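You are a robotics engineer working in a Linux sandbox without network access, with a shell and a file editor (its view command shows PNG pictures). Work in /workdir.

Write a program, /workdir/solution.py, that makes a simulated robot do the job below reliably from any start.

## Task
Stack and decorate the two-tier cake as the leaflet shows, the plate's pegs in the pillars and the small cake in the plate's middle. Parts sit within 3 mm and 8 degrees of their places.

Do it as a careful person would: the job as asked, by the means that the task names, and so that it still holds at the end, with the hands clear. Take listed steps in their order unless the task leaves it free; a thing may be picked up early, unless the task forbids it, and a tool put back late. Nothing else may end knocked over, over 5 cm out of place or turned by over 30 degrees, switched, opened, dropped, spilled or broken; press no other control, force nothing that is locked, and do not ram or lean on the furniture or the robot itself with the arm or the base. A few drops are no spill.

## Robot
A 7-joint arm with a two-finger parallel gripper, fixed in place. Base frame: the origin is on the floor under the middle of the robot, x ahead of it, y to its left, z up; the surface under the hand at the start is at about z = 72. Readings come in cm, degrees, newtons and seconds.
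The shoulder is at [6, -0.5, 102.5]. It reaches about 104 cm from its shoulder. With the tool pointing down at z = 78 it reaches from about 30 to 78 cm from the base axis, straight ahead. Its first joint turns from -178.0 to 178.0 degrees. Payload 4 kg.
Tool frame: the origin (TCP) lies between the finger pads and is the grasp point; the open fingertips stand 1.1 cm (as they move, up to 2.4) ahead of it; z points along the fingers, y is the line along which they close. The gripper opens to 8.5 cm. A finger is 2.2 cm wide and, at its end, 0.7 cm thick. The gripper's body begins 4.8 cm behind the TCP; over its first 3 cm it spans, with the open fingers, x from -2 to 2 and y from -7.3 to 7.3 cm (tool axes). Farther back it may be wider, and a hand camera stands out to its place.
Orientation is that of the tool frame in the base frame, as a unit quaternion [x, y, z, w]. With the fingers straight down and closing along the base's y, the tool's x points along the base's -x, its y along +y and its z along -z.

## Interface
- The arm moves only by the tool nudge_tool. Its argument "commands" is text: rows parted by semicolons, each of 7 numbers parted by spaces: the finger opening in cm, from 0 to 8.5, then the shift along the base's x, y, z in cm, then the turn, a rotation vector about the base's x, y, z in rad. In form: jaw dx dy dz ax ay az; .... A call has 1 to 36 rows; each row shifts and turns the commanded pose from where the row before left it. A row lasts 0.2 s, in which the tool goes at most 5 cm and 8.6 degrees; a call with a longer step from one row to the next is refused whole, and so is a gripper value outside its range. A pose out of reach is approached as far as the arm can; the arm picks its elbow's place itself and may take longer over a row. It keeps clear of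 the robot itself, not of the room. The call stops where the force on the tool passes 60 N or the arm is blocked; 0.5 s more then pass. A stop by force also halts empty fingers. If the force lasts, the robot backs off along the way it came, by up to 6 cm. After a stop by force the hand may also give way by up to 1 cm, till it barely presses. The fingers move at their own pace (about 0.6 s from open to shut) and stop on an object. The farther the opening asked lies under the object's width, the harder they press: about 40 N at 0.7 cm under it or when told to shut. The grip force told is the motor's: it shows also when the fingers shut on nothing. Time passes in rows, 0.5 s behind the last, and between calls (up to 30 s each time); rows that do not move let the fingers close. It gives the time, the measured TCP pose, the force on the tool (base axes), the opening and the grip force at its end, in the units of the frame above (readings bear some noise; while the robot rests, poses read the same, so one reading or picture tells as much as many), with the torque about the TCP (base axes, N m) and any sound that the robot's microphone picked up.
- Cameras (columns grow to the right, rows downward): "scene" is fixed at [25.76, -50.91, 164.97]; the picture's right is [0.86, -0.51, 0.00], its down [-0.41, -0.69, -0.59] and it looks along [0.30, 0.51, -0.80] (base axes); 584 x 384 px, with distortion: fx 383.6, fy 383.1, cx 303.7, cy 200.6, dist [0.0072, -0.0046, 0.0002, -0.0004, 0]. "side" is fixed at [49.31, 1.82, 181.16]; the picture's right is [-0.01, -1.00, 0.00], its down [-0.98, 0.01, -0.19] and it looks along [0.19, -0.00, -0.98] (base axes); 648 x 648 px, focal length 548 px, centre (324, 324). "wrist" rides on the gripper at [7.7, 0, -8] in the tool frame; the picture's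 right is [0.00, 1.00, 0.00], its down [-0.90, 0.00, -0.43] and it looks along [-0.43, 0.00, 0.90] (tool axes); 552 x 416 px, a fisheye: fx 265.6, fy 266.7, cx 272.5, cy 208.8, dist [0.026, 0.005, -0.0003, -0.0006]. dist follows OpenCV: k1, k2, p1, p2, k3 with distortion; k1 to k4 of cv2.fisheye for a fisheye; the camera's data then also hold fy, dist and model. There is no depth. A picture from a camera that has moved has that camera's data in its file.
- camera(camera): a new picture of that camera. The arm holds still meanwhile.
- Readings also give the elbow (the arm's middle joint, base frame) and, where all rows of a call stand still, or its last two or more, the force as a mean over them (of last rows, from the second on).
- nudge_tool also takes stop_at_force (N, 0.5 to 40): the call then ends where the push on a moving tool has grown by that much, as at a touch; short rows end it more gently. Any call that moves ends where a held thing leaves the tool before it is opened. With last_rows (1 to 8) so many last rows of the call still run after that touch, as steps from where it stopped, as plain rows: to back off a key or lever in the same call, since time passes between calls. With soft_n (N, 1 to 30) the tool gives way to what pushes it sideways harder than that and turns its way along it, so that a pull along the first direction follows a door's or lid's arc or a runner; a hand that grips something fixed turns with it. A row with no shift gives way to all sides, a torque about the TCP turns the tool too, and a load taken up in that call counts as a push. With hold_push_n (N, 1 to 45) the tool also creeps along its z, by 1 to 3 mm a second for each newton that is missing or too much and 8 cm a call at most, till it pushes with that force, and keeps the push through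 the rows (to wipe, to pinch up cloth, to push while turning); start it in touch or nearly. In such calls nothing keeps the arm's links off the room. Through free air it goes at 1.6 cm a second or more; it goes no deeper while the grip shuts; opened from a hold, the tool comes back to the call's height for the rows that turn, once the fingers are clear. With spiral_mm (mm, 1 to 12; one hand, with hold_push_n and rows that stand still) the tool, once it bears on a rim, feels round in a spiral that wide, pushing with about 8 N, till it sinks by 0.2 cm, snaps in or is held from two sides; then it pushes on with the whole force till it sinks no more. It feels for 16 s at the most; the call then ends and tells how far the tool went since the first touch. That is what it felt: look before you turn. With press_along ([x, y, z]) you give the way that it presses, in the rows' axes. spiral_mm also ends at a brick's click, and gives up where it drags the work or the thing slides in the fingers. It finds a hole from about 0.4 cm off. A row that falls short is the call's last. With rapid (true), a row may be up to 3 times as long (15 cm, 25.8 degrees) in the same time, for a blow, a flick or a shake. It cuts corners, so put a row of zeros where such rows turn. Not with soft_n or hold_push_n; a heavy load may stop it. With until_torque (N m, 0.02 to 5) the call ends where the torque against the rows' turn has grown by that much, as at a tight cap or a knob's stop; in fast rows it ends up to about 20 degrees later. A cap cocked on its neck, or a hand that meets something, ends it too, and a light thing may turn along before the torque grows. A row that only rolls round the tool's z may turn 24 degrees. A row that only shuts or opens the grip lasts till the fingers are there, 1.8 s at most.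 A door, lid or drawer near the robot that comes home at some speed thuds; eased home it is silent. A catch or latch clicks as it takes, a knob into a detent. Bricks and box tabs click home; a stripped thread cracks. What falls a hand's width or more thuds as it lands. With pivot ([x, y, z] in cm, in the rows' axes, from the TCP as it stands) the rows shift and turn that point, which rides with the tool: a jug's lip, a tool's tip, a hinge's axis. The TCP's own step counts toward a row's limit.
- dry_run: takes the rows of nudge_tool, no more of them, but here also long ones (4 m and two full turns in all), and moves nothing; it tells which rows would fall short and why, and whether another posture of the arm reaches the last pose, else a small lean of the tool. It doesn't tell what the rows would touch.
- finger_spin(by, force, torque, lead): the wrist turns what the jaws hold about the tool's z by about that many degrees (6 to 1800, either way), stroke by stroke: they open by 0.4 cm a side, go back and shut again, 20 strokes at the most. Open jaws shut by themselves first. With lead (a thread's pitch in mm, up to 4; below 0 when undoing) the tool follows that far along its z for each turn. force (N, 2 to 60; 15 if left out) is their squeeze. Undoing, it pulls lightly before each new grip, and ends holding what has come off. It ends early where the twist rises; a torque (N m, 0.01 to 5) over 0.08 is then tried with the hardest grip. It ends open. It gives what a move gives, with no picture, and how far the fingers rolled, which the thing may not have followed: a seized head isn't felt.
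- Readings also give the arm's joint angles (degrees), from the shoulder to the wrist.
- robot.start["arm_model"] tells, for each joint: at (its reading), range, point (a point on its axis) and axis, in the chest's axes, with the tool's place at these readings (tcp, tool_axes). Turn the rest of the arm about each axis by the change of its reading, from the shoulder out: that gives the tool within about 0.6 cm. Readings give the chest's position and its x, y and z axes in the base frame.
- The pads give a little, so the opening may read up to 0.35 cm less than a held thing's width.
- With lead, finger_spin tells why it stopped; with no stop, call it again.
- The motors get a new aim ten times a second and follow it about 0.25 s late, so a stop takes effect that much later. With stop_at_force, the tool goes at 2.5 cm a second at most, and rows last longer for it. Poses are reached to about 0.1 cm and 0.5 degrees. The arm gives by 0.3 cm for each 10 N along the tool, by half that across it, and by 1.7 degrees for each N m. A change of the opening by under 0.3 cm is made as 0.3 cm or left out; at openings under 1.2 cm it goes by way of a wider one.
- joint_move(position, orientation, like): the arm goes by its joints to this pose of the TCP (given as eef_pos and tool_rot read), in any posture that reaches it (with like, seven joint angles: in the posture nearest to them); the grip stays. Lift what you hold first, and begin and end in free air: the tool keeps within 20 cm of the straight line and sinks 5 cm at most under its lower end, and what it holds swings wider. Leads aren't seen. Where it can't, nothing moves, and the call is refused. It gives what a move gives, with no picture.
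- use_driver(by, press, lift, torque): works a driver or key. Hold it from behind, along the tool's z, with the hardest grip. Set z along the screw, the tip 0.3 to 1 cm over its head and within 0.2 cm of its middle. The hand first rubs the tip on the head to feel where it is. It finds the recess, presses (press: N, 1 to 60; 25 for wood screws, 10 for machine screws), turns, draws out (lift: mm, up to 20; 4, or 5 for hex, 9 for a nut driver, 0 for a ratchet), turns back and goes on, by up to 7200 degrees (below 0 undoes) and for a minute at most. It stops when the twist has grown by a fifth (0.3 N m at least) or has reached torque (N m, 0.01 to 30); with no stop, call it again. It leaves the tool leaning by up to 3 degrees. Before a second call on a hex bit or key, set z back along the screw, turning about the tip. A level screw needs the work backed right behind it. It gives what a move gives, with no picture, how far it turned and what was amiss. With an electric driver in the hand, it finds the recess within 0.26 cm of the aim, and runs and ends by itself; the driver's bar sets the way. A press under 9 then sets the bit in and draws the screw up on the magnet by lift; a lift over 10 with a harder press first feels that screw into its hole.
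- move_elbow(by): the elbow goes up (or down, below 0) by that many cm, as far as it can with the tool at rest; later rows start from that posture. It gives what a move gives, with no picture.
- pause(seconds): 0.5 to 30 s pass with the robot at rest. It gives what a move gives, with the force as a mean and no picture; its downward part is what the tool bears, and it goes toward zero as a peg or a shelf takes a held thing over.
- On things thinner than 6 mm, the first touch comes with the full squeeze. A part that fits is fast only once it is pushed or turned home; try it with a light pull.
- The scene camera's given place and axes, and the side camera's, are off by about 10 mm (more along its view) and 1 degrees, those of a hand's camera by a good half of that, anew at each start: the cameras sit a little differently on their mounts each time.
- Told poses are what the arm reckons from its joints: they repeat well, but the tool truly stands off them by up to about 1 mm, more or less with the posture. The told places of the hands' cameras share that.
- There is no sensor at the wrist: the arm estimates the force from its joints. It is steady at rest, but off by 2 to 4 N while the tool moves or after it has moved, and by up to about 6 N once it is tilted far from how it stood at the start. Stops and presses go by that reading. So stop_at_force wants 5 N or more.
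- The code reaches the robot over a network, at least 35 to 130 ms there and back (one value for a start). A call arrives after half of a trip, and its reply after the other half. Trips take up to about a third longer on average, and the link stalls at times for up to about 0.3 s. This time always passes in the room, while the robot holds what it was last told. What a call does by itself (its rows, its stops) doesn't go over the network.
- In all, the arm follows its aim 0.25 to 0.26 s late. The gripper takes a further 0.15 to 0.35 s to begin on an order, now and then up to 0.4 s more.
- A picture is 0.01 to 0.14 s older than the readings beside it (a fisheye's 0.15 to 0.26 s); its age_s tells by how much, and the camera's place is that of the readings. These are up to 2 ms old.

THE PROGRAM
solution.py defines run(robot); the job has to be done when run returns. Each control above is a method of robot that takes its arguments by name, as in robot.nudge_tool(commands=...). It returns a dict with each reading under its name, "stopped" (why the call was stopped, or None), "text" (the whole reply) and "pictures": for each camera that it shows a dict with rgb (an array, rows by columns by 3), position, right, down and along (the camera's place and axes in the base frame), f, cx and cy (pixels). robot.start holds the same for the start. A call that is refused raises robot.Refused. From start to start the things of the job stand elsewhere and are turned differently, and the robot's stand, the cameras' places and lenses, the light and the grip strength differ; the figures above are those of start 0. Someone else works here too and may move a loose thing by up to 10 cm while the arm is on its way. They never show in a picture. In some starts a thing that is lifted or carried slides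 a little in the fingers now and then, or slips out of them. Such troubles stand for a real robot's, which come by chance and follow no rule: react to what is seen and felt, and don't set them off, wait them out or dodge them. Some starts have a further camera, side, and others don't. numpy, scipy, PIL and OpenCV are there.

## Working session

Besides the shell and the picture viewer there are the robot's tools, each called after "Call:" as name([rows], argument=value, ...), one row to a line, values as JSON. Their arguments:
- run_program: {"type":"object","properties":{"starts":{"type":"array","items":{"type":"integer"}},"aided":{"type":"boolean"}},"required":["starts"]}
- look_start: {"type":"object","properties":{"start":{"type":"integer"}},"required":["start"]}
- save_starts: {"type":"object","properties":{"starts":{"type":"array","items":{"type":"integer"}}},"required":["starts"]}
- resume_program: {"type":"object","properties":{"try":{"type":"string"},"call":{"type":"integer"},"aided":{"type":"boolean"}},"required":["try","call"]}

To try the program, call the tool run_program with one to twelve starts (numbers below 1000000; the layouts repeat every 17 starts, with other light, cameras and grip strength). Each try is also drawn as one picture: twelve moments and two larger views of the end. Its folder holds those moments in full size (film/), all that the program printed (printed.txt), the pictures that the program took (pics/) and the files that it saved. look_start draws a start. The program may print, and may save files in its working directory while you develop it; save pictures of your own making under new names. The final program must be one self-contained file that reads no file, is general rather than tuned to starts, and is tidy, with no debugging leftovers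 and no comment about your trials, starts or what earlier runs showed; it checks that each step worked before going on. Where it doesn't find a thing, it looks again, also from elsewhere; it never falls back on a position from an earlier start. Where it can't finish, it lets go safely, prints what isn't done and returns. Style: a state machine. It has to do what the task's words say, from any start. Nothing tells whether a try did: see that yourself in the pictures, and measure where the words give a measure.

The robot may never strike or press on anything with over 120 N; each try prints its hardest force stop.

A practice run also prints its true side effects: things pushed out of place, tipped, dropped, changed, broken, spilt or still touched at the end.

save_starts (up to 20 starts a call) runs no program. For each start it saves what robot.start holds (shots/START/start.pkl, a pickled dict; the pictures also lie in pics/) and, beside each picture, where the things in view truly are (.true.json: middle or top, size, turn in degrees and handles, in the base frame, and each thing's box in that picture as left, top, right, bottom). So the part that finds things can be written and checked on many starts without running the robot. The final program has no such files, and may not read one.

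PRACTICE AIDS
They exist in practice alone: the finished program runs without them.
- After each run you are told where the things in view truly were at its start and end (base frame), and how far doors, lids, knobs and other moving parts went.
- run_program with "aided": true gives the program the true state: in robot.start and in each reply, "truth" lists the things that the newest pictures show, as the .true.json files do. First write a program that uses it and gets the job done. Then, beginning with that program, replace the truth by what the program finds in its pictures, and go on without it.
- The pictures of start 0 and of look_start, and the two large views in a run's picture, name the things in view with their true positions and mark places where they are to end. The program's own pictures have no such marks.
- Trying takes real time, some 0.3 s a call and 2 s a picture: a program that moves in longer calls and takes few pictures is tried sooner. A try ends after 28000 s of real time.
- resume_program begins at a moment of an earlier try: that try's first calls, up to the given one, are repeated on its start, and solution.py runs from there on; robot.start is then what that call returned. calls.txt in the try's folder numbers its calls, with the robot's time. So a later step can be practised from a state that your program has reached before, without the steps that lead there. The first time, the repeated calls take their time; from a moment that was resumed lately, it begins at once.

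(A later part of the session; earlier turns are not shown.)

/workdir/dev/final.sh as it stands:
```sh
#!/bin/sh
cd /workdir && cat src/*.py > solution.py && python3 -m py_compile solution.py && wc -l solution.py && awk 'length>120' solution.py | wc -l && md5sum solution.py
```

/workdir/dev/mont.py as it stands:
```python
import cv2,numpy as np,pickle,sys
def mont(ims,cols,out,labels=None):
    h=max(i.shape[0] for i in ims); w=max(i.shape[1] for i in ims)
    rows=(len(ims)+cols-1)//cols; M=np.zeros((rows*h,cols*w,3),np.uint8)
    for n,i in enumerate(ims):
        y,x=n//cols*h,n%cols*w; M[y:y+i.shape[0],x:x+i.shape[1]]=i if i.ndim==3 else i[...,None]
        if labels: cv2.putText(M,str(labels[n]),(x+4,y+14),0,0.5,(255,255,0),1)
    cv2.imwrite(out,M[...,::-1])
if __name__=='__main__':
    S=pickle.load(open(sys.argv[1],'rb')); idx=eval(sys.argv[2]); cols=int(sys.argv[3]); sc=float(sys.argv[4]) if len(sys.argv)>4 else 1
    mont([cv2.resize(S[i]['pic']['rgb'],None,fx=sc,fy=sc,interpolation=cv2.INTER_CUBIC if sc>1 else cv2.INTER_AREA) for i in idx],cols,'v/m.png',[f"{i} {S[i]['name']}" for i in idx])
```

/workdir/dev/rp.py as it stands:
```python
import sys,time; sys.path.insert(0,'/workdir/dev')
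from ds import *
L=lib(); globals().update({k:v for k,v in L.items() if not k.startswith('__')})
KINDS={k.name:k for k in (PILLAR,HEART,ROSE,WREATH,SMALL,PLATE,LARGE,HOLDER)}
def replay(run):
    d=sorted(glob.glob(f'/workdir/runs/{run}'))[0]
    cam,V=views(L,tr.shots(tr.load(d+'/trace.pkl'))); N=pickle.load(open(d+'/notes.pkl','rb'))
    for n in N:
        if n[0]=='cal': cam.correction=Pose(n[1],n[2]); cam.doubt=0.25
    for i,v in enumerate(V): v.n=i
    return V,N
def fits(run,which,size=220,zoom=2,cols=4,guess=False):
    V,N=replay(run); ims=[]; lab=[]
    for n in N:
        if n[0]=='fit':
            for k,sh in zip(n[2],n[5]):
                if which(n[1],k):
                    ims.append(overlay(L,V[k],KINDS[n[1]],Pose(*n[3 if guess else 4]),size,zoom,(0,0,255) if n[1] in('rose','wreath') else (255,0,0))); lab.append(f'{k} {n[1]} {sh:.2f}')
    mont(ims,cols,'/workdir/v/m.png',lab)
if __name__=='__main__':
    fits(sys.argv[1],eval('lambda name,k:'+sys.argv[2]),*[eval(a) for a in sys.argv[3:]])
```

```bash
cd /workdir; cat src/90_job.py; cat src/20_arm.py
```

```text
# ---------------------------------------------------------------------- the job

class Job:
    """The state machine: each state does its work and gives the next state, or None at the end."""
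    ORDER = (ROSE, PILLAR, PLATE, SMALL, WREATH, HEART)
    PATIENCE = 15       # setbacks without progress after which the job is given up
    MOST_STEPS = 300

    def __init__(self, robot):
        self.troubles = (Setback, robot.Refused, ValueError, cv2.error)     # the last two: a fit is left without data
        self.arm, self.scene = Arm(robot), Scene()
        self.eyes = Eyes(self.arm, self.scene)
        tools = self.arm, self.scene, self.eyes
        self.handlers = dict.fromkeys(self.ORDER, Pincher(*tools))
        self.handlers.update({PLATE: PlateTongs(*tools), SMALL: CakeFork(*tools)})
        self.part, self.to_place = None, True       # the part at hand, and whether it goes to its place or aside
        self.centred = True                         # nothing has touched the small cake since it was centred
        self.setbacks = self.attempts = 0

    @property
    def handler(self):
        return self.handlers[self.part.kind]

    def missing(self):
        """The kinds of parts that are not all placed, in the leaflet's order."""
        return [kind for kind in self.ORDER if len(self.scene.placed(kind)) < self.scene.WANTED[kind]]

    def run(self):
        state = self.survey
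        for step in itertools.count():
            if step > self.MOST_STEPS or self.setbacks >= self.PATIENCE:
                state = self.finish
            try:
                state = state()
            except self.troubles as trouble:
                print(f'Setback: {trouble}.')
                self.setbacks += 1
                state = self.recover
            if state is None:
                return

    def survey(self):
        """Look over the table, a second time from other places if a part is not found."""
        self.eyes.survey()
        if any(map(self.scene.lacks, self.ORDER)):
            self.eyes.survey()
        return self.search if any(map(self.scene.lacks, self.missing()[:1])) else self.choose

    def choose(self):
        """Choose the next part by the leaflet, or one that is in its way."""
        if not self.centred and self.setbacks < 4:
            return self.centre
        if not self.missing():
            return self.finish
        kind = self.missing()[0]
        if not self.scene.loose(kind):
            return self.search
        part = self.handlers[kind].easiest(self.scene.loose(kind))
        blockers = self.handlers[kind].blockers(part)
        self.part, self.to_place = (blockers[0], False) if blockers else (part, True)
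        return self.take

    def search(self):
        """Look on the tower for a part that is not seen on the table."""
        kind = self.missing()[0]
        part = self.eyes.find_on_tower(kind)
        if part:
            self.scene.parts.append(part)
            self.centred &= kind is not SMALL
        elif not self.scene.loose(kind):
            raise Setback(f'no {kind.name} is seen')
        return self.choose

    def take(self):
        self.attempts = 0
        self.handler.take(self.part, self.to_place)
        return self.measure

    def measure(self):
        """Find how the part sits in the hand."""
        self.attempts += 1
        self.handler.measure()
        return self.put if self.to_place else self.park

    def put(self):
        self.centred &= not self.scene.placed(PLATE)
        return self.release if self.handler.put() else self.park

    def park(self):
        """Lay the part aside, to take it anew later."""
        self.setbacks += self.to_place
        self.handler.park()
        return self.release

    def release(self):
        self.handler.let_go()
        return self.check if self.part.placed else self.survey

    def check(self):
        if not self.handler.check(self.part):
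            print(f'Setback: the {self.part.kind.name} does not sit in its place.')
            self.setbacks += 3
            return self.choose
        self.setbacks = 0
        return self.survey if self.part.kind is SMALL else self.choose

    def centre(self):
        self.handlers[SMALL].centre()
        self.centred = True
        return self.choose

    def recover(self):
        """Get the hand into free air; then go on with the part if it is still held, else look again."""
        if self.scene.held and self.handler.resting:
            return self.release
        self.arm.withdraw()
        if self.scene.held:
            if self.handler.holds():
                return self.measure if self.attempts < self.handler.ATTEMPTS else self.park
            self.handler.forget()
        return self.survey

    def finish(self):
        """Set down what may still be held, get the hand clear and tell what is left undone."""
        for step in (self.arm.withdraw, self._set_down, self._lower_and_open, self._stand_clear):
            try:
                step()
            except self.troubles as trouble:
                print(f'Setback: {trouble}.')
        left = [kind.name for kind in self.missing()] + ['centring the small cake'] * (not self.centred)
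        print('Not done: ' + ', '.join(left) + '.' if left else 'The cake is stacked and decorated.')

    def _set_down(self):
        if self.scene.held:
            if not self.handler.resting:
                self.handler.park()
            self.handler.let_go()

    def _lower_and_open(self):
        if self.scene.held:
            if not self.handler.resting:
                self.arm.feel(self.arm.aim.moved(-30 * UP), 2.5, 6)
            self.arm.set_jaw(self.arm.gap + 1.5)
            self.handler.forget()

    def _stand_clear(self):
        if self.scene.large:
            self.eyes.look_at(self.scene.large.top + 14 * UP, 22)


def run(robot):
    Job(robot).run()


# ---------------------------------------------------------------------- the arm

JAW_OPEN = 8.5
PAD_HALF_WIDTH = 1.1
PAD_THICKNESS = 0.75
CAMERA_SEAT = np.array([7.7, 0.0, -8.0])


def fingertip(gap):
    """How far the fingertips stand ahead of the TCP at an opening."""
    return math.sqrt(5.75 ** 2 - (gap / 2 - 0.57) ** 2) - 3.3


def finger_balls(gap):
    """Balls (x, y, z, radius; tool frame) that fill both fingers."""
    tip, y = fingertip(gap), gap / 2
    balls = [(x, y + out, tip, 0.0) for x in (-1.1, 1.1) for out in (0, PAD_THICKNESS)]
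    balls += [(x, y + 0.38, tip - back, 0.38) for x in (-0.75, 0, 0.75) for back in (0.38, 1.1, 1.9, 2.7, 3.4)]
    elbow = 5.2 + 0.15 * gap
    for x in (-0.7, 0.7):
        balls += [(x, y + 1.0, tip - 3.0, 0.6), (x, y + 1.6, tip - 4.2, 0.8), (x, y + 2.4, tip - 5.1, 0.7),
                  (x, (y + 2.4 + elbow) / 2, (tip - 11.9) / 2, 0.8), (x, elbow, -6.8, 0.8), (x, 4.6, -8.4, 0.9),
                  (1.8 * x, y + 0.9, tip - 4.6, 0.6), (1.8 * x, y / 2 + 1.1, (tip - 10.6) / 2, 0.6)]
    balls = np.array(balls)
    return np.vstack([balls, balls * [1, -1, 1, 1]])


def hand_balls(gap):
    """Balls that fill the fingers, the palm, the camera and the wrist."""
    palm = [(0, y, -6.8, 2.0) for y in (-2, 0, 2)] + [(0, 0, z, 4.0) for z in (-11.5, -14)]
    flange = [(*point, 1.0) for point in circle(3.4, -9.7, 12)]
    camera = [(7.7, y, -9, 2.2) for y in (-1, 1)] + [(5, 0, -11, 2.0)]
    wrist = [(0, 0, z, 4.8) for z in np.arange(-18, -32, -3.25)]
    return np.vstack([finger_balls(gap), palm, flange, camera, wrist])


def hand_clearance(solids, poses, balls):
    """For each tool pose, the clearance of balls that ride with the tool."""
    p, R = np.array([pose.p for pose in poses]), np.array([pose.R for pose in poses])
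    return clearance(solids, balls[:, :3] @ R.transpose(0, 2, 1) + p[:, None], balls[:, 3])


def level_way(start, goal, rise=0.0, long_way=False, count=11):
    """Poses up from one pose, across and down to another, on which a level x axis stays level."""
    turn = wrap(azimuth_of(goal.x) - azimuth_of(start.x))
    turn -= long_way * math.copysign(360, turn)
    first, last = (pose.moved((max(start.p[2], goal.p[2]) + rise - pose.p[2]) * UP) for pose in (start, goal))
    unturned = last.turned(spin(UP, -turn), last.p)
    across = [first.towards(unturned, share) for share in np.linspace(0, 1, count)]
    across = [pose.turned(spin(UP, share * turn), pose.p) for pose, share in zip(across, np.linspace(0, 1, count))]
    return [start, start.towards(first, 0.5), *across, last.towards(goal, 0.5), goal]


class Kinematics:
    """Forward and inverse kinematics of the shoulder-elbow-wrist arm (radians)."""

    def __init__(self, start):
        model, chest = start['arm_model'], np.array(start['chest position'], float)
        self.zero, self.limits = np.radians(model['at']), np.radians(model['range'])
        self.points, self.axes = np.array(model['point']) + chest, unit(model['axis'])
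        self.tool = Pose(np.array(model['tcp']) + chest, Rotation.from_quat(start['tool_rot']).as_matrix())
        self.shoulder = np.append(self.points[0, :2], self.points[1, 2])
        self.lengths = norm(np.diff([*self.points[1::2], self.tool.p], axis=0))

    def forward(self, q):
        """Tool positions and rotations, joint points and joint axes for rows of joint angles."""
        R, t = np.tile(np.eye(3), (len(q), 1, 1)), np.zeros((len(q), 3))
        points, joint_axes = [], []
        for point, axis, angle in zip(self.points, self.axes, (q - self.zero).T):
            points.append(R @ point + t)
            joint_axes.append(R @ axis)
            R = R @ Rotation.from_rotvec(angle[:, None] * axis).as_matrix()
            t = points[-1] - R @ point
        return R @ self.tool.p + t, R @ self.tool.R, np.stack(points, 1), np.stack(joint_axes, 1)

    def pose(self, q):
        p, R = self.forward(q[None])[:2]
        return Pose(p[0], R[0])

    def postures(self, poses):
        """Rough joint angles [pose, variant] for some elbow swivels and both wrist flips, and their strain."""
        p, R = np.array([pose.p for pose in poses]), np.array([pose.R for pose in poses])
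        upper, fore, hand = self.lengths
        reach = p - hand * R[:, :, 2] - self.shoulder
        span, along = norm(reach), unit(reach)
        rise = unit(UP - along * along[:, 2:])
        lead = (span ** 2 + upper ** 2 - fore ** 2) / (2 * span)
        bulge = np.sqrt(np.maximum(upper ** 2 - lead ** 2, 0))
        angles, strains = [], []
        for swivel in np.radians([0, -20, 20, -40, 40]):
            elbow = along * lead[:, None] + bulge[:, None] * (math.cos(swivel) * rise
                                                              + math.sin(swivel) * np.cross(along, rise))
            q1 = np.arctan2(elbow[:, 1], elbow[:, 0])
            q2 = np.arccos(np.clip(elbow[:, 2] / upper, -1, 1))
            link = Rotation.from_euler('ZY', np.column_stack([q1, q2]))
            forearm = link.inv().apply(unit(reach - elbow))
            q3, q4 = np.arctan2(forearm[:, 1], forearm[:, 0]), np.arccos(np.clip(forearm[:, 2], -1, 1))
            link = link * Rotation.from_euler('ZY', np.column_stack([q3, q4]))
            W = link.inv().as_matrix() @ (R * [-1, -1, 1])
            for flip in (1, -1):
                q5 = np.arctan2(flip * W[:, 1, 2], flip * W[:, 0, 2])
                q6 = flip * np.arccos(np.clip(W[:, 2, 2], -1, 1))
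                q7 = np.arctan2(flip * W[:, 2, 1], -flip * W[:, 2, 0])
                q = np.column_stack([q1, q2, -q3, q4, -q5, q6, -q7])
                room = np.degrees(np.minimum(q - self.limits[:, 0], self.limits[:, 1] - q))
                room[:, 2] = 100 - np.degrees(np.abs(q3))       # beyond that the elbow is behind the shoulder
                room[:, 5] = np.minimum(room[:, 5], np.degrees(np.abs(q6)) - 8)
                strain = (np.maximum(1 - room / [30, 30, 30, 20, 50, 15, 40], 0) ** 2).sum(1)
                strain += 1.5 * swivel ** 2 + 0.1 * q5 ** 2 + 0.02 * q7 ** 2
                angles.append(q)
                strains.append(np.where((room.min(1) > 2) & (span < upper + fore - 0.2), strain, np.inf))
        return np.stack(angles, 1), np.stack(strains, 1)

    def exact(self, q, pose):
        """The joint angles next to q that put the tool at the pose."""
        for _ in range(8):
            p, R, points, joint_axes = (value[0] for value in self.forward(q[None]))
            error = np.append(pose.p - p, 30 * Pose(p, R).turn_to(pose))
            jacobian = np.vstack([np.cross(joint_axes, p - points).T, 30 * joint_axes.T])
            q = q + jacobian.T @ np.linalg.solve(jacobian @ jacobian.T + 3 * np.eye(6), error)
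        return q

    def body(self, q, balls):
        """Centres and radii of the balls on the tool and along the forearm, for rows of joint angles."""
        p, R, points, _ = self.forward(q)
        share = np.linspace(0, 1, 7)[:, None]
        forearm = points[:, 3, None] * (1 - share) + points[:, 5, None] * share
        centres = np.concatenate([balls[:, :3] @ R.transpose(0, 2, 1) + p[:, None], forearm], 1)
        return centres, np.append(balls[:, 3], np.full(len(share), 5.5))


class Arm:
    """Moves the tool and keeps the latest readings."""

    def __init__(self, robot):
        self.robot = robot
        self.kinematics = Kinematics(robot.start)
        self.jaw = JAW_OPEN
        self.load = np.zeros((0, 4))
        self._read(robot.start)
        self.aim = self.pose
        self.way_out = None     # the pose in free air from which the work at hand began

    def _read(self, reply):
        self.pose = Pose(reply['eef_pos'], Rotation.from_quat(reply['tool_rot']).as_matrix())
        self.q = np.radians(reply['joint angles'])
        self.gap, self.squeeze = reply['finger_gap'], reply['gripper_force']
        self.force = np.array(reply['contact_force'], float)
        self.stopped = reply['stopped']

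    def balls(self):
        return np.vstack([hand_balls(self.gap), self.load])

    def rows(self, rows, **options):
        """Run rows of (opening, shift, turn) in one call."""
        text = '; '.join(' '.join(f'{value:.4f}' for value in (jaw, *shift, *turn)) for jaw, shift, turn in rows)
        self._read(self.robot.nudge_tool(commands=text, **options))
        for self.jaw, shift, turn in rows:
            self.aim = Pose(self.aim.p + shift, Rotation.from_rotvec(turn).as_matrix() @ self.aim.R)
        if self.stopped or not self.is_at(self.aim, 0.6, 3):
            self.aim = self.pose

    def is_at(self, pose, within, degrees):
        return norm(pose.p - self.pose.p) < within and np.degrees(norm(self.pose.turn_to(pose))) < degrees

    def set_jaw(self, opening):
        self.rows([(min(max(opening, 0.0), JAW_OPEN), np.zeros(3), np.zeros(3))])

    def pinch(self, width, press):
        """Shut the fingers on a rigid part, press cm under its width; True if they have met it."""
        for deeper in (0, 0.3):
            self.set_jaw(width - press - deeper)
            self.rest()
            if self.squeeze > 4:
                break
        return self.squeeze > 4 and width - 0.6 < self.gap < width + 0.7

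    def grips(self):
        return self.squeeze > 4 and self.gap > 0.25

    def rest(self):
        """Stand still until the arm has settled."""
        self._read(self.robot.pause(seconds=0.5))

    def _stride(self, goal, speed, **options):
        shift, turn = goal.p - self.aim.p, self.aim.turn_to(goal)
        count = max(1, math.ceil(max(norm(shift) / (0.2 * speed), np.degrees(norm(turn)) / min(8, 0.8 * speed))))
        self.rows([(self.jaw, shift / count, turn / count)] * min(count, 36), **options)
        return count <= 36

    def line(self, goal, speed=20.0):
        """Move straight to a pose at a speed in cm/s."""
        for _ in range(6):
            if self.is_at(goal, 0.02, 0.1):
                return
            if self._stride(goal, speed) and self.is_at(goal, 0.3 if self.stopped else 0.6, 3):
                return
            if self.stopped and 'held thing' not in self.stopped:
                break
        raise Setback(f'the tool did not get to its goal ({self.stopped or "out of reach"})')

    def withdraw(self):
        """Go back to free air from the work at hand."""
        way_out, self.way_out = self.way_out, None
        if way_out:
            self.line(way_out, 4)

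    def feel(self, goal, speed, force):
        """Move slowly to a pose; True if something was touched on the way."""
        for _ in range(6):
            if self._stride(goal, speed, stop_at_force=force) or self.stopped:
                break
        return bool(self.stopped)

    def creep(self, goals, point, speed, force):
        """Feel through some poses, steering a point (tool frame) by its readings; gives how far short it ends."""
        for goal in goals:
            if self.feel(self.aim.moved(goal(point) - self.pose(point)), speed, force):
                break
        return norm(goals[-1](point) - self.pose(point))

    def lower(self, goal, point, heights, speed=0.35, force=6.0):
        """Creep down through some heights over a pose."""
        return self.creep([goal.moved(height * UP) for height in heights], point, speed, force)

    def strain(self, tracks, solids, onward=False):
        """For each track (poses to pass on straight moves) the strain of the easiest posture, and how it begins.

        With onward, the tracks begin where the arm stands, in the posture that it has.
        """
        q, strain = self.kinematics.postures([pose for track in tracks for pose in track])
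        able = np.isfinite(strain)
        if able.any():
            clear = clearance(solids, *self.kinematics.body(q[able], np.zeros((0, 4))))
            strain[able] += np.where(clear > 0.5, np.maximum(1 - clear / 5, 0), np.inf)
        q = q.reshape(len(tracks), -1, *q.shape[1:])
        strain = strain.reshape(q.shape[:3]).max(1)
        strain[np.abs(np.diff(q, axis=1)).max((1, 3), initial=0) > 1.2] = np.inf
        change = norm(q[:, 0] - self.q)
        strain += np.where(change < 2.2, 0, np.inf) if onward else 0.03 * change
        best, index = strain.argmin(1), np.arange(len(tracks))
        return strain[index, best], q[index, 0, best]

    def rate(self, tracks, solids, balls, least, ample, onward=False):
        """The cost of each track: its strain, plus more the less room the balls on the tool have."""
        poses = [pose for track in tracks for pose in track]
        clear = hand_clearance(solids, poses, balls).reshape(len(tracks), -1).min(1)
        costs = np.where(clear > least, 2 * np.maximum((ample - clear) / (ample - least), 0) ** 2, np.inf)
        free = np.flatnonzero(np.isfinite(costs))
        if len(free):
            costs[free] += self.strain([tracks[index] for index in free], solids, onward)[0]
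        return costs

    def travel_to_best(self, tracks, costs, solids):
        """Go to the beginning of the cheapest track that can be got to; gives its index."""
        for _ in range(2):
            for index in cheapest(costs, 6):
                goal, way = tracks[index][0], self._way(tracks[index], solids)
                if way:
                    self.way_out = None
                    poses = [self.kinematics.pose(q) for q in way[1:-1]] + [goal]
                    if all(self._swing(*step) for step in zip(way, way[1:], poses)):
                        self.line(goal)
                        self.way_out = goal
                        return index
            self._climb(solids)
        raise Setback('there is no clear way to a pose')

    def _climb(self, solids):
        """Make the straight move that gains the most room without coming nearer to anything."""
        shifts = [up * UP - back * self.pose.z - pull * unit(level(self.pose.p))
                  for up, back, pull in itertools.product((0, 5, 10), (0, 6), (0, 6))]
        tracks = [[self.pose.moved(share * shift) for share in (0, 0.15, 0.3, 0.6, 1)] for shift in shifts]
        room = np.array([hand_clearance(solids, track, self.balls()) for track in tracks])
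        costs = np.where(room.min(1) > min(room[0, 0] - 0.1, 2), -np.minimum(room[:, -1], 10), np.inf)
        for index in cheapest(costs + self.strain(tracks, solids, True)[0], 1):
            self.way_out = None
            self.line(tracks[index][-1], 8)

    def glide_to_best(self, tracks, costs, solids, speed=10.0):
        """Like travel_to_best, but on straight moves that keep the tool's x axis level; None if there is no way."""
        for index in cheapest(costs, 12):
            rises = np.repeat((0, 5, 11, 18), 2)
            ways = [level_way(self.pose, tracks[index][0], rise, number % 2) for number, rise in enumerate(rises)]
            effort = self.rate(ways, solids, self.balls(), 1.2, 2.5, True) + rises / 10 + np.tile((0, 1), 4)
            effort += self.strain([way + tracks[index] for way in ways], solids, True)[0]
            for best in cheapest(effort, 1):
                self.way_out = None
                for pose in ways[best][1:]:
                    self.line(pose, speed)
                self.way_out = tracks[index][0]
                return index
        return None

    def travel(self, track, solids):
        self.travel_to_best([track], [0.0], solids)

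    def _way(self, track, solids):
        """The postures to pass, by the joints, on the lowest clear way to a track; None if there is none."""
        goal = track[0]
        strain, rough = self.strain([track], solids)
        if not np.isfinite(strain[0]):
            return None
        last = self.kinematics.exact(rough[0], goal)
        if self._is_clear([self.q, last], solids):
            return [self.q, last]
        for rise, pull in sorted(itertools.product((4, 8, 13, 19, 26), (0, 8, 16)), key=sum):
            height = max(self.pose.p[2], goal.p[2]) + rise
            over = [self.kinematics.exact(q, pose.moved(UP * (height - pose.p[2]) - pull * unit(level(pose.p))))
                    for q, pose in ((self.q, self.pose), (last, goal))]
            if self._is_clear([self.q, *over, last], solids):
                return [self.q, *over, last]
        return None

    def _is_clear(self, way, solids):
        q = np.vstack([np.linspace(a, b, 2 + int(np.abs(b - a).max() / 0.04)) for a, b in zip(way, way[1:])])
        limits = self.kinematics.limits
        if (np.array(way[1:]) < limits[:, 0]).any() or (np.array(way[1:]) > limits[:, 1]).any():
            return False
        centres, radii = self.kinematics.body(q, self.balls())
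        clear = clearance(solids, centres, radii)
        wanted = np.minimum(2.5, np.minimum(*(clear[end] - 0.3 + 0.3 * norm(centres - centres[end]).max(1)
                                              for end in (0, -1))))
        return bool((clear >= wanted).all())

    def _swing(self, start, end, pose, depth=0):
        """Go by the joints to the next posture, in halves where the robot would take a detour; False if it refuses."""
        track = self.kinematics.forward(np.linspace(start, end, 9))[0]
        direct = (norm(track - np.linspace(track[0], track[-1], 9)).max() < 14
                  and track[:, 2].min() > min(track[0, 2], track[-1, 2]) - 3)
        if direct and self._joint_move(pose, end):
            return True
        middle = (start + end) / 2
        return (depth < 3 and self._swing(start, middle, self.kinematics.pose(middle), depth + 1)
                and self._swing(middle, end, pose, depth + 1))

    def _joint_move(self, pose, like):
        try:
            self._read(self.robot.joint_move(position=pose.p.tolist(), like=np.degrees(like).tolist(),
                                             orientation=Rotation.from_matrix(pose.R).as_quat().tolist()))
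        except self.robot.Refused:
            return False
        self.aim = self.pose
        if not self.is_at(pose, 2.0, 6):
            raise Setback(f'the arm stopped on its way ({self.stopped})')
        return True
```

```bash
cd /workdir; sh dev/final.sh; wc solution.py; cp solution.py dev/solution_056.py
```

```text
2456 solution.py
0
e4e5d0c6b5850b3a6388d0946e2f96a2  solution.py
  2456  14482 120877 solution.py
```

Call:
run_program(starts=[110,111,112,113,114])

```text
start 110: the program ran to its end; ended at 1604 s after 1095 calls; force stops 0; side effects: none; picture: runs/056_start110/film.png
truly, at the start (base frame, cm): large iced cake middle [51.8, -3.8, 76.8], turned 87.0 degrees; cake pillar middle [56.2, 29.0, 74.1], turned 142.0 degrees; cake pillar middle [57.9, 22.6, 74.1], turned -16.0 degrees; cake pillar middle [51.2, 15.8, 74.1], turned 122.0 degrees; cake pillar middle [56.4, 9.7, 74.1], turned -59.0 degrees; sugar rose middle [50.8, -35.1, 75.3], turned 97.0 degrees; separator plate middle [41.9, 21.7, 73.7], turned -55.0 degrees; small iced cake middle [56.3, -24.9, 75.6], turned 157.0 degrees; sugar wreath middle [58.1, -37.2, 73.6], turned -27.0 degrees; heart topper middle [41.7, -38.9, 73.3], turned 171.0 degrees; green prep board middle [49.1, -3.5, 73.6], turned -92.0 degrees
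truly, at the end (base frame, cm): large iced cake middle [52.0, -3.4, 76.8], turned 88.0 degrees; cake pillar middle [55.6, -0.1, 82.7], turned 64.0 degrees; cake pillar middle [48.8, 0.2, 82.7], turned -85.0 degrees; cake pillar middle [48.5, -6.6, 82.7], turned -11.0 degrees; cake pillar middle [55.3, -6.9, 82.7], turned -82.0 degrees; sugar rose middle [52.0, -3.4, 81.0], turned 124.0 degrees; separator plate middle [52.0, -3.4, 86.4], turned -92.0 degrees; small iced cake middle [51.9, -3.3, 89.8], turned 176.0 degrees; sugar wreath middle [52.0, -3.4, 93.1], turned -8.0 degrees; heart topper middle [51.9, -3.3, 94.2], turned 177.0 degrees; two-tier cake leaflet middle [82.4, 10.2, 100.6], turned -85.0 degrees; green prep board middle [49.3, -3.1, 73.6], turned -92.0 degrees
truly, parts that move: pasta roller crank turns from 0 (shut) to 360 (open) degrees: -0 at the start, -0 to -0 on the way, -0 at the end; cooking apple basket slides from 0 (shut) to 250 (open) mm: 0 at the start, 0 to 0 on the way, 0 at the end; pasta roller front roll turns from 0 (shut) to 360 (open) degrees: 0 at the start, 0 to 0 on the way, 0 at the end; pasta roller back roll turns from 0 (shut) to 360 (open) degrees: -0 at the start, -0 to -0 on the way, -0 at the end
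Setback: the rose does not go in.
Setback: the rose is not seen between the fingers.
Setback: the rose is not seen between the fingers.
Setback: the rose is not seen between the fingers.
Setback: the pillar has slid in the fingers.
Setback: the pillar has slipped out.
Setback: the pillar has slipped out.
Setback: the heart cannot be reached.
The cake is stacked and decorated.

start 111: the program ran to its end; ended at 1101 s after 728 calls; force stops 0; side effects: none; picture: runs/056_start111/film.png
truly, at the start (base frame, cm): large iced cake middle [57.5, -2.5, 76.8], turned -90.0 degrees; cake pillar middle [68.5, 29.0, 77.2], turned -90.0 degrees; cake pillar middle [62.6, 31.7, 74.0], turned -156.0 degrees; cake pillar middle [64.3, 18.2, 74.1], turned 150.0 degrees; cake pillar middle [69.5, 15.4, 74.1], turned -59.0 degrees; sugar rose middle [69.0, -27.9, 75.3], turned -109.0 degrees; separator plate middle [50.7, 21.1, 73.7], turned 166.0 degrees; small iced cake middle [43.1, -29.1, 75.6], turned -174.0 degrees; sugar wreath middle [68.2, -35.6, 73.6], turned -180.0 degrees; heart topper middle [63.8, -22.7, 73.7], turned 171.0 degrees; green prep board middle [59.0, -2.5, 73.6], turned -90.0 degrees; sugared doughnut middle [57.8, -61.9, 88.8]; pasta roller crank middle [90.3, -29.5, 92.8], turned to -0.0 degrees (shut 0.0, open 360.0)
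truly, at the end (base frame, cm): large iced cake middle [57.7, -2.3, 76.8], turned -90.0 degrees; cake pillar middle [61.2, -5.7, 82.7], turned -76.0 degrees; cake pillar middle [61.2, 1.1, 82.7], turned 35.0 degrees; cake pillar middle [54.4, -5.8, 82.7], turned 114.0 degrees; cake pillar middle [54.4, 1.0, 82.7], turned 63.0 degrees; sugar rose middle [57.7, -2.4, 81.0], turned -45.0 degrees; separator plate middle [57.9, -2.4, 86.4], turned -180.0 degrees; small iced cake middle [57.9, -2.4, 89.8], turned 168.0 degrees; sugar wreath middle [58.0, -2.4, 93.1], turned -180.0 degrees; heart topper middle [58.0, -2.4, 94.2], turned 0.0 degrees; green prep board middle [59.2, -2.4, 73.6], turned -90.0 degrees
truly, parts that move: pasta roller crank turns from 0 (shut) to 360 (open) degrees: -0 at the start, -0 to -0 on the way, -0 at the end; pasta roller back roll turns from 0 (shut) to 360 (open) degrees: -0 at the start, -0 to -0 on the way, -0 at the end; pasta roller front roll turns from 0 (shut) to 360 (open) degrees: 0 at the start, 0 to 0 on the way, 0 at the end; cooking apple basket slides from 0 (shut) to 250 (open) mm: 0 at the start, 0 to 0 on the way, 0 at the end
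The cake is stacked and decorated.

start 112: the program ran to its end; ended at 1347 s after 912 calls; force stops 0; side effects: none; picture: runs/056_start112/film.png
truly, at the start (base frame, cm): large iced cake middle [61.5, -0.2, 76.8], turned 172.0 degrees; cake pillar middle [62.2, 31.3, 77.2], turned -89.0 degrees; cake pillar middle [54.9, 18.7, 74.1], turned 32.0 degrees; cake pillar middle [66.6, 19.1, 74.1], turned -22.0 degrees; cake pillar middle [58.8, 26.2, 74.1], turned -111.0 degrees; sugar rose middle [48.1, -16.5, 75.3], turned -34.0 degrees; separator plate middle [42.8, 24.5, 73.7], turned -48.0 degrees; small iced cake middle [45.6, -30.3, 75.6], turned -98.0 degrees; sugar wreath middle [40.1, -18.9, 73.6], turned 88.0 degrees; heart topper middle [61.9, -24.9, 73.7], turned -23.0 degrees; green prep board middle [53.5, -0.4, 73.6], turned -89.0 degrees; two-tier cake leaflet middle [88.6, 8.2, 100.7], turned -80.0 degrees; pasta roller crank middle [85.3, -24.5, 92.8], turned to -0.0 degrees (shut 0.0, open 360.0)
truly, at the end (base frame, cm): large iced cake middle [61.6, 0.0, 76.8], turned 172.0 degrees; cake pillar middle [57.8, -2.9, 82.7], turned -98.0 degrees; cake pillar middle [65.4, 2.9, 82.7], turned 60.0 degrees; cake pillar middle [58.7, 3.8, 82.7], turned -105.0 degrees; cake pillar middle [64.5, -3.8, 82.7], turned 104.0 degrees; sugar rose middle [61.6, 0.0, 81.0], turned 17.0 degrees; separator plate middle [61.6, -0.1, 86.4], turned -98.0 degrees; small iced cake middle [61.6, 0.0, 89.8], turned -111.0 degrees; sugar wreath middle [61.7, 0.0, 93.1], turned 125.0 degrees; heart topper middle [61.7, 0.0, 94.2], turned 172.0 degrees; two-tier cake leaflet middle [88.6, 8.2, 100.7], turned -80.0 degrees; pasta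 roller crank middle [85.3, -24.5, 92.8], turned to -0.0 degrees (shut 0.0, open 360.0); green prep board middle [53.5, -0.2, 73.6], turned -89.0 degrees
truly, parts that move: pasta roller crank turns from 0 (shut) to 360 (open) degrees: -0 at the start, -0 to -0 on the way, -0 at the end; pasta roller front roll turns from 0 (shut) to 360 (open) degrees: 0 at the start, 0 to 0 on the way, 0 at the end; pasta roller back roll turns from 0 (shut) to 360 (open) degrees: -0 at the start, -0 to -0 on the way, -0 at the end; cooking apple basket slides from 0 (shut) to 250 (open) mm: 0 at the start, 0 to 0 on the way, 0 at the end
Setback: the pillar has moved.
Setback: the pillar has moved.
The cake is stacked and decorated.

start 113: the program ran to its end; ended at 1414 s after 924 calls; force stops 0; side effects: none; picture: runs/056_start113/film.png
truly, at the start (base frame, cm): large iced cake middle [58.5, -8.5, 76.8], turned 87.0 degrees; cake pillar middle [72.1, -8.5, 74.1], turned 8.0 degrees; cake pillar middle [75.0, 17.7, 74.1], turned 1.0 degrees; cake pillar middle [74.3, 7.8, 74.1], turned -66.0 degrees; cake pillar middle [71.9, 12.7, 74.1], turned 28.0 degrees; sugar rose middle [75.0, -1.3, 75.3], turned 144.0 degrees; separator plate middle [54.0, 16.0, 73.7], turned -101.0 degrees; small iced cake middle [53.7, -29.5, 75.6], turned -125.0 degrees; sugar wreath middle [73.6, -42.6, 73.6], turned 6.0 degrees; heart topper middle [74.0, -22.5, 73.7], turned 41.0 degrees
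truly, at the end (base frame, cm): large iced cake middle [59.2, -8.3, 76.8], turned 87.0 degrees; cake pillar middle [56.0, -4.8, 82.7], turned 66.0 degrees; cake pillar middle [55.6, -11.6, 82.7], turned 141.0 degrees; cake pillar middle [62.7, -5.2, 82.7], turned 66.0 degrees; cake pillar middle [62.4, -12.0, 82.7], turned 155.0 degrees; sugar rose middle [59.2, -8.4, 81.0], turned 172.0 degrees; separator plate middle [59.2, -8.3, 86.4], turned -93.0 degrees; small iced cake middle [59.3, -8.3, 89.8], turned -122.0 degrees; sugar wreath middle [59.3, -8.3, 93.1], turned 42.0 degrees; heart topper middle [59.3, -8.3, 94.2], turned -3.0 degrees
truly, parts that move: pasta roller crank turns from 0 (shut) to 360 (open) degrees: -0 at the start, -0 to -0 on the way, -0 at the end; pasta roller front roll turns from 0 (shut) to 360 (open) degrees: 0 at the start, 0 to 0 on the way, 0 at the end; pasta roller back roll turns from 0 (shut) to 360 (open) degrees: -0 at the start, -0 to -0 on the way, -0 at the end; cooking apple basket slides from 0 (shut) to 250 (open) mm: 0 at the start, 0 to 0 on the way, 0 at the end
Setback: the fingers do not come off the small cake.
The cake is stacked and decorated.

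start 114: the program ran to its end; ended at 1352 s after 935 calls; force stops 0; side effects: none; picture: runs/056_start114/film.png
truly, at the start (base frame, cm): large iced cake middle [61.5, -6.4, 76.8], turned -93.0 degrees; cake pillar middle [66.9, 9.5, 74.1], turned 156.0 degrees; cake pillar middle [71.5, 17.5, 74.1], turned -37.0 degrees; cake pillar middle [73.6, 12.4, 77.2], turned -93.0 degrees; cake pillar middle [71.0, 7.4, 74.1], turned 8.0 degrees; sugar rose middle [49.1, -28.6, 75.3], turned -24.0 degrees; separator plate middle [53.1, 15.0, 73.7], turned -117.0 degrees; small iced cake middle [59.9, -38.1, 75.6], turned -99.0 degrees; sugar wreath middle [70.5, -31.9, 73.6], turned -93.0 degrees; heart topper middle [65.0, -23.2, 73.7], turned 121.0 degrees; green prep board middle [63.0, -6.5, 73.6], turned -93.0 degrees
truly, at the end (base frame, cm): large iced cake middle [61.6, -6.4, 76.8], turned -93.0 degrees; cake pillar middle [58.0, -9.6, 82.7], turned 17.0 degrees; cake pillar middle [65.2, -3.2, 82.7], turned 64.0 degrees; cake pillar middle [64.8, -10.0, 82.7], turned -49.0 degrees; cake pillar middle [58.4, -2.8, 82.7], turned 65.0 degrees; sugar rose middle [61.6, -6.4, 81.0], turned -10.0 degrees; separator plate middle [61.6, -6.5, 86.4], turned -93.0 degrees; small iced cake middle [61.6, -6.5, 89.8], turned -97.0 degrees; sugar wreath middle [61.6, -6.6, 93.1], turned -81.0 degrees; heart topper middle [61.6, -6.6, 94.2], turned -4.0 degrees; green prep board middle [63.0, -6.4, 73.6], turned -93.0 degrees
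truly, parts that move: pasta roller crank turns from 0 (shut) to 360 (open) degrees: -0 at the start, -0 to -0 on the way, -0 at the end; cooking apple basket slides from 0 (shut) to 250 (open) mm: 0 at the start, 0 to 0 on the way, 0 at the end
Setback: the fingers met something beside the pillar.
Setback: the fingers met something beside the pillar.
Setback: the hand met something beside the small cake.
Setback: the fingers missed the wreath.
The cake is stacked and decorated.
```

View /workdir/runs/056_start111/film.png

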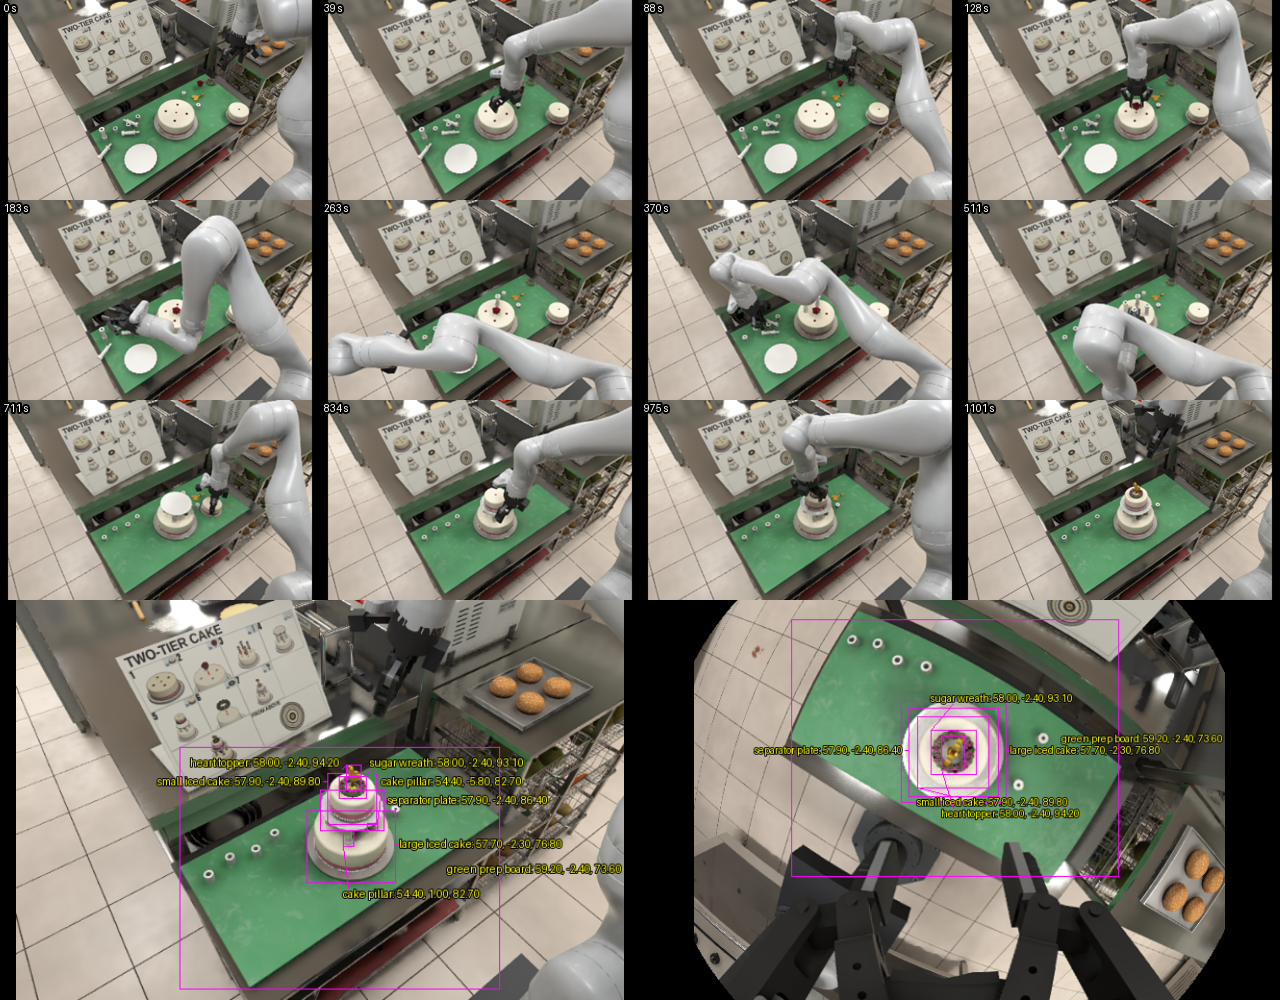

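```bash
cd /workdir; ls runs/056_start111 | head -20; ls runs/056_start111/film; ls runs/056_start111/pics | tail -4; head -5 runs/056_start111/calls.txt; cat dev/pm.py dev/pc.py dev/pv.py
```

```text
calls.txt
film
film.png
pics
printed.txt
solution.py
00_0s.png
01_39s.png
02_88s.png
03_128s.png
04_183s.png
05_263s.png
06_370s.png
07_511s.png
08_711s.png
09_834s.png
10_975s.png
11_1101s.png
777_wrist.json
777_wrist.png
784_wrist.json
784_wrist.png
1 8.0 s joint_move
2 8.8 s nudge_tool
3 9.8 s pause
4 9.9 s camera
5 12.6 s joint_move
import sys,glob,cv2,json; sys.path.insert(0,'/workdir/dev')
from mont import mont
def pics(run): return sorted(glob.glob(f'/workdir/runs/{run}/pics/*_wrist.png'),key=lambda f:int(f.split('/')[-1].split('_')[0]))
if __name__=='__main__':
    F=pics(sys.argv[1]); num=lambda f:int(f.split('/')[-1].split('_')[0])
    if len(sys.argv)==2:
        for i,f in enumerate(F):
            j=json.load(open(f[:-3]+'json')); print(i,num(f),[round(x,1) for x in j['position']],end=' | ')
    else:
        idx=[i for i in eval(sys.argv[2]) if i<len(F)]; sc=float(sys.argv[4])
        mont([cv2.resize(cv2.imread(F[i])[...,::-1],None,fx=sc,fy=sc,interpolation=cv2.INTER_AREA) for i in idx],int(sys.argv[3]),'/workdir/v/m.png',[f'{i} #{num(F[i])}' for i in idx])
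import sys,cv2; sys.path.insert(0,'/workdir/dev')
from pm import *
F=pics(sys.argv[1]); idx=[i for i in eval(sys.argv[2]) if i<len(F)]; x0,y0,x1,y1=eval(sys.argv[4]); sc=float(sys.argv[5])
mont([cv2.resize(cv2.imread(F[i])[y0:y1,x0:x1,::-1],None,fx=sc,fy=sc,interpolation=cv2.INTER_CUBIC) for i in idx],int(sys.argv[3]),'/workdir/v/m.png',[f'{i}' for i in idx])
import sys,json; sys.path.insert(0,'/workdir/dev')
from rp import *
from pm import pics
def fileviews(run,gaps={}):
    S=tr.shots(tr.load('/workdir/runs/044_start60/trace.pkl')[:20]); v0=views(L,S)[1][0]; mount=v0.tool.inverse()*v0.told
    cam=Camera(None); V=[]
    for i,f in enumerate(pics(run)):
        p=json.load(open(f[:-3]+'json')); p['rgb']=cv2.imread(f)[...,::-1].copy()
        told=Pose(p['position'],np.column_stack([p[k] for k in('right','down','along')]))
        v=View(p,told*mount.inverse(),gaps.get(i,8.5),cam); v.n=i; v.raw=p['rgb']; V.append(v)
    board=fit_board(find_board(V[1]),[V[1]]); guess=board.moved(LARGE_HEIGHT*UP)
    tops=[hole_sightings(v,guess.moved(a*guess.x+l*guess.y))[0] for v in V[4:6] for a,l in itertools.product((0,-4.5,4.5,-9,9),repeat=2)]
    top=next(t for t in tops if t); top=calibrate(cam,V[8:14]+nearest_views(V[1:8],top.p,7),top)
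    return V,fit_board(board,V[2:8]),top
```

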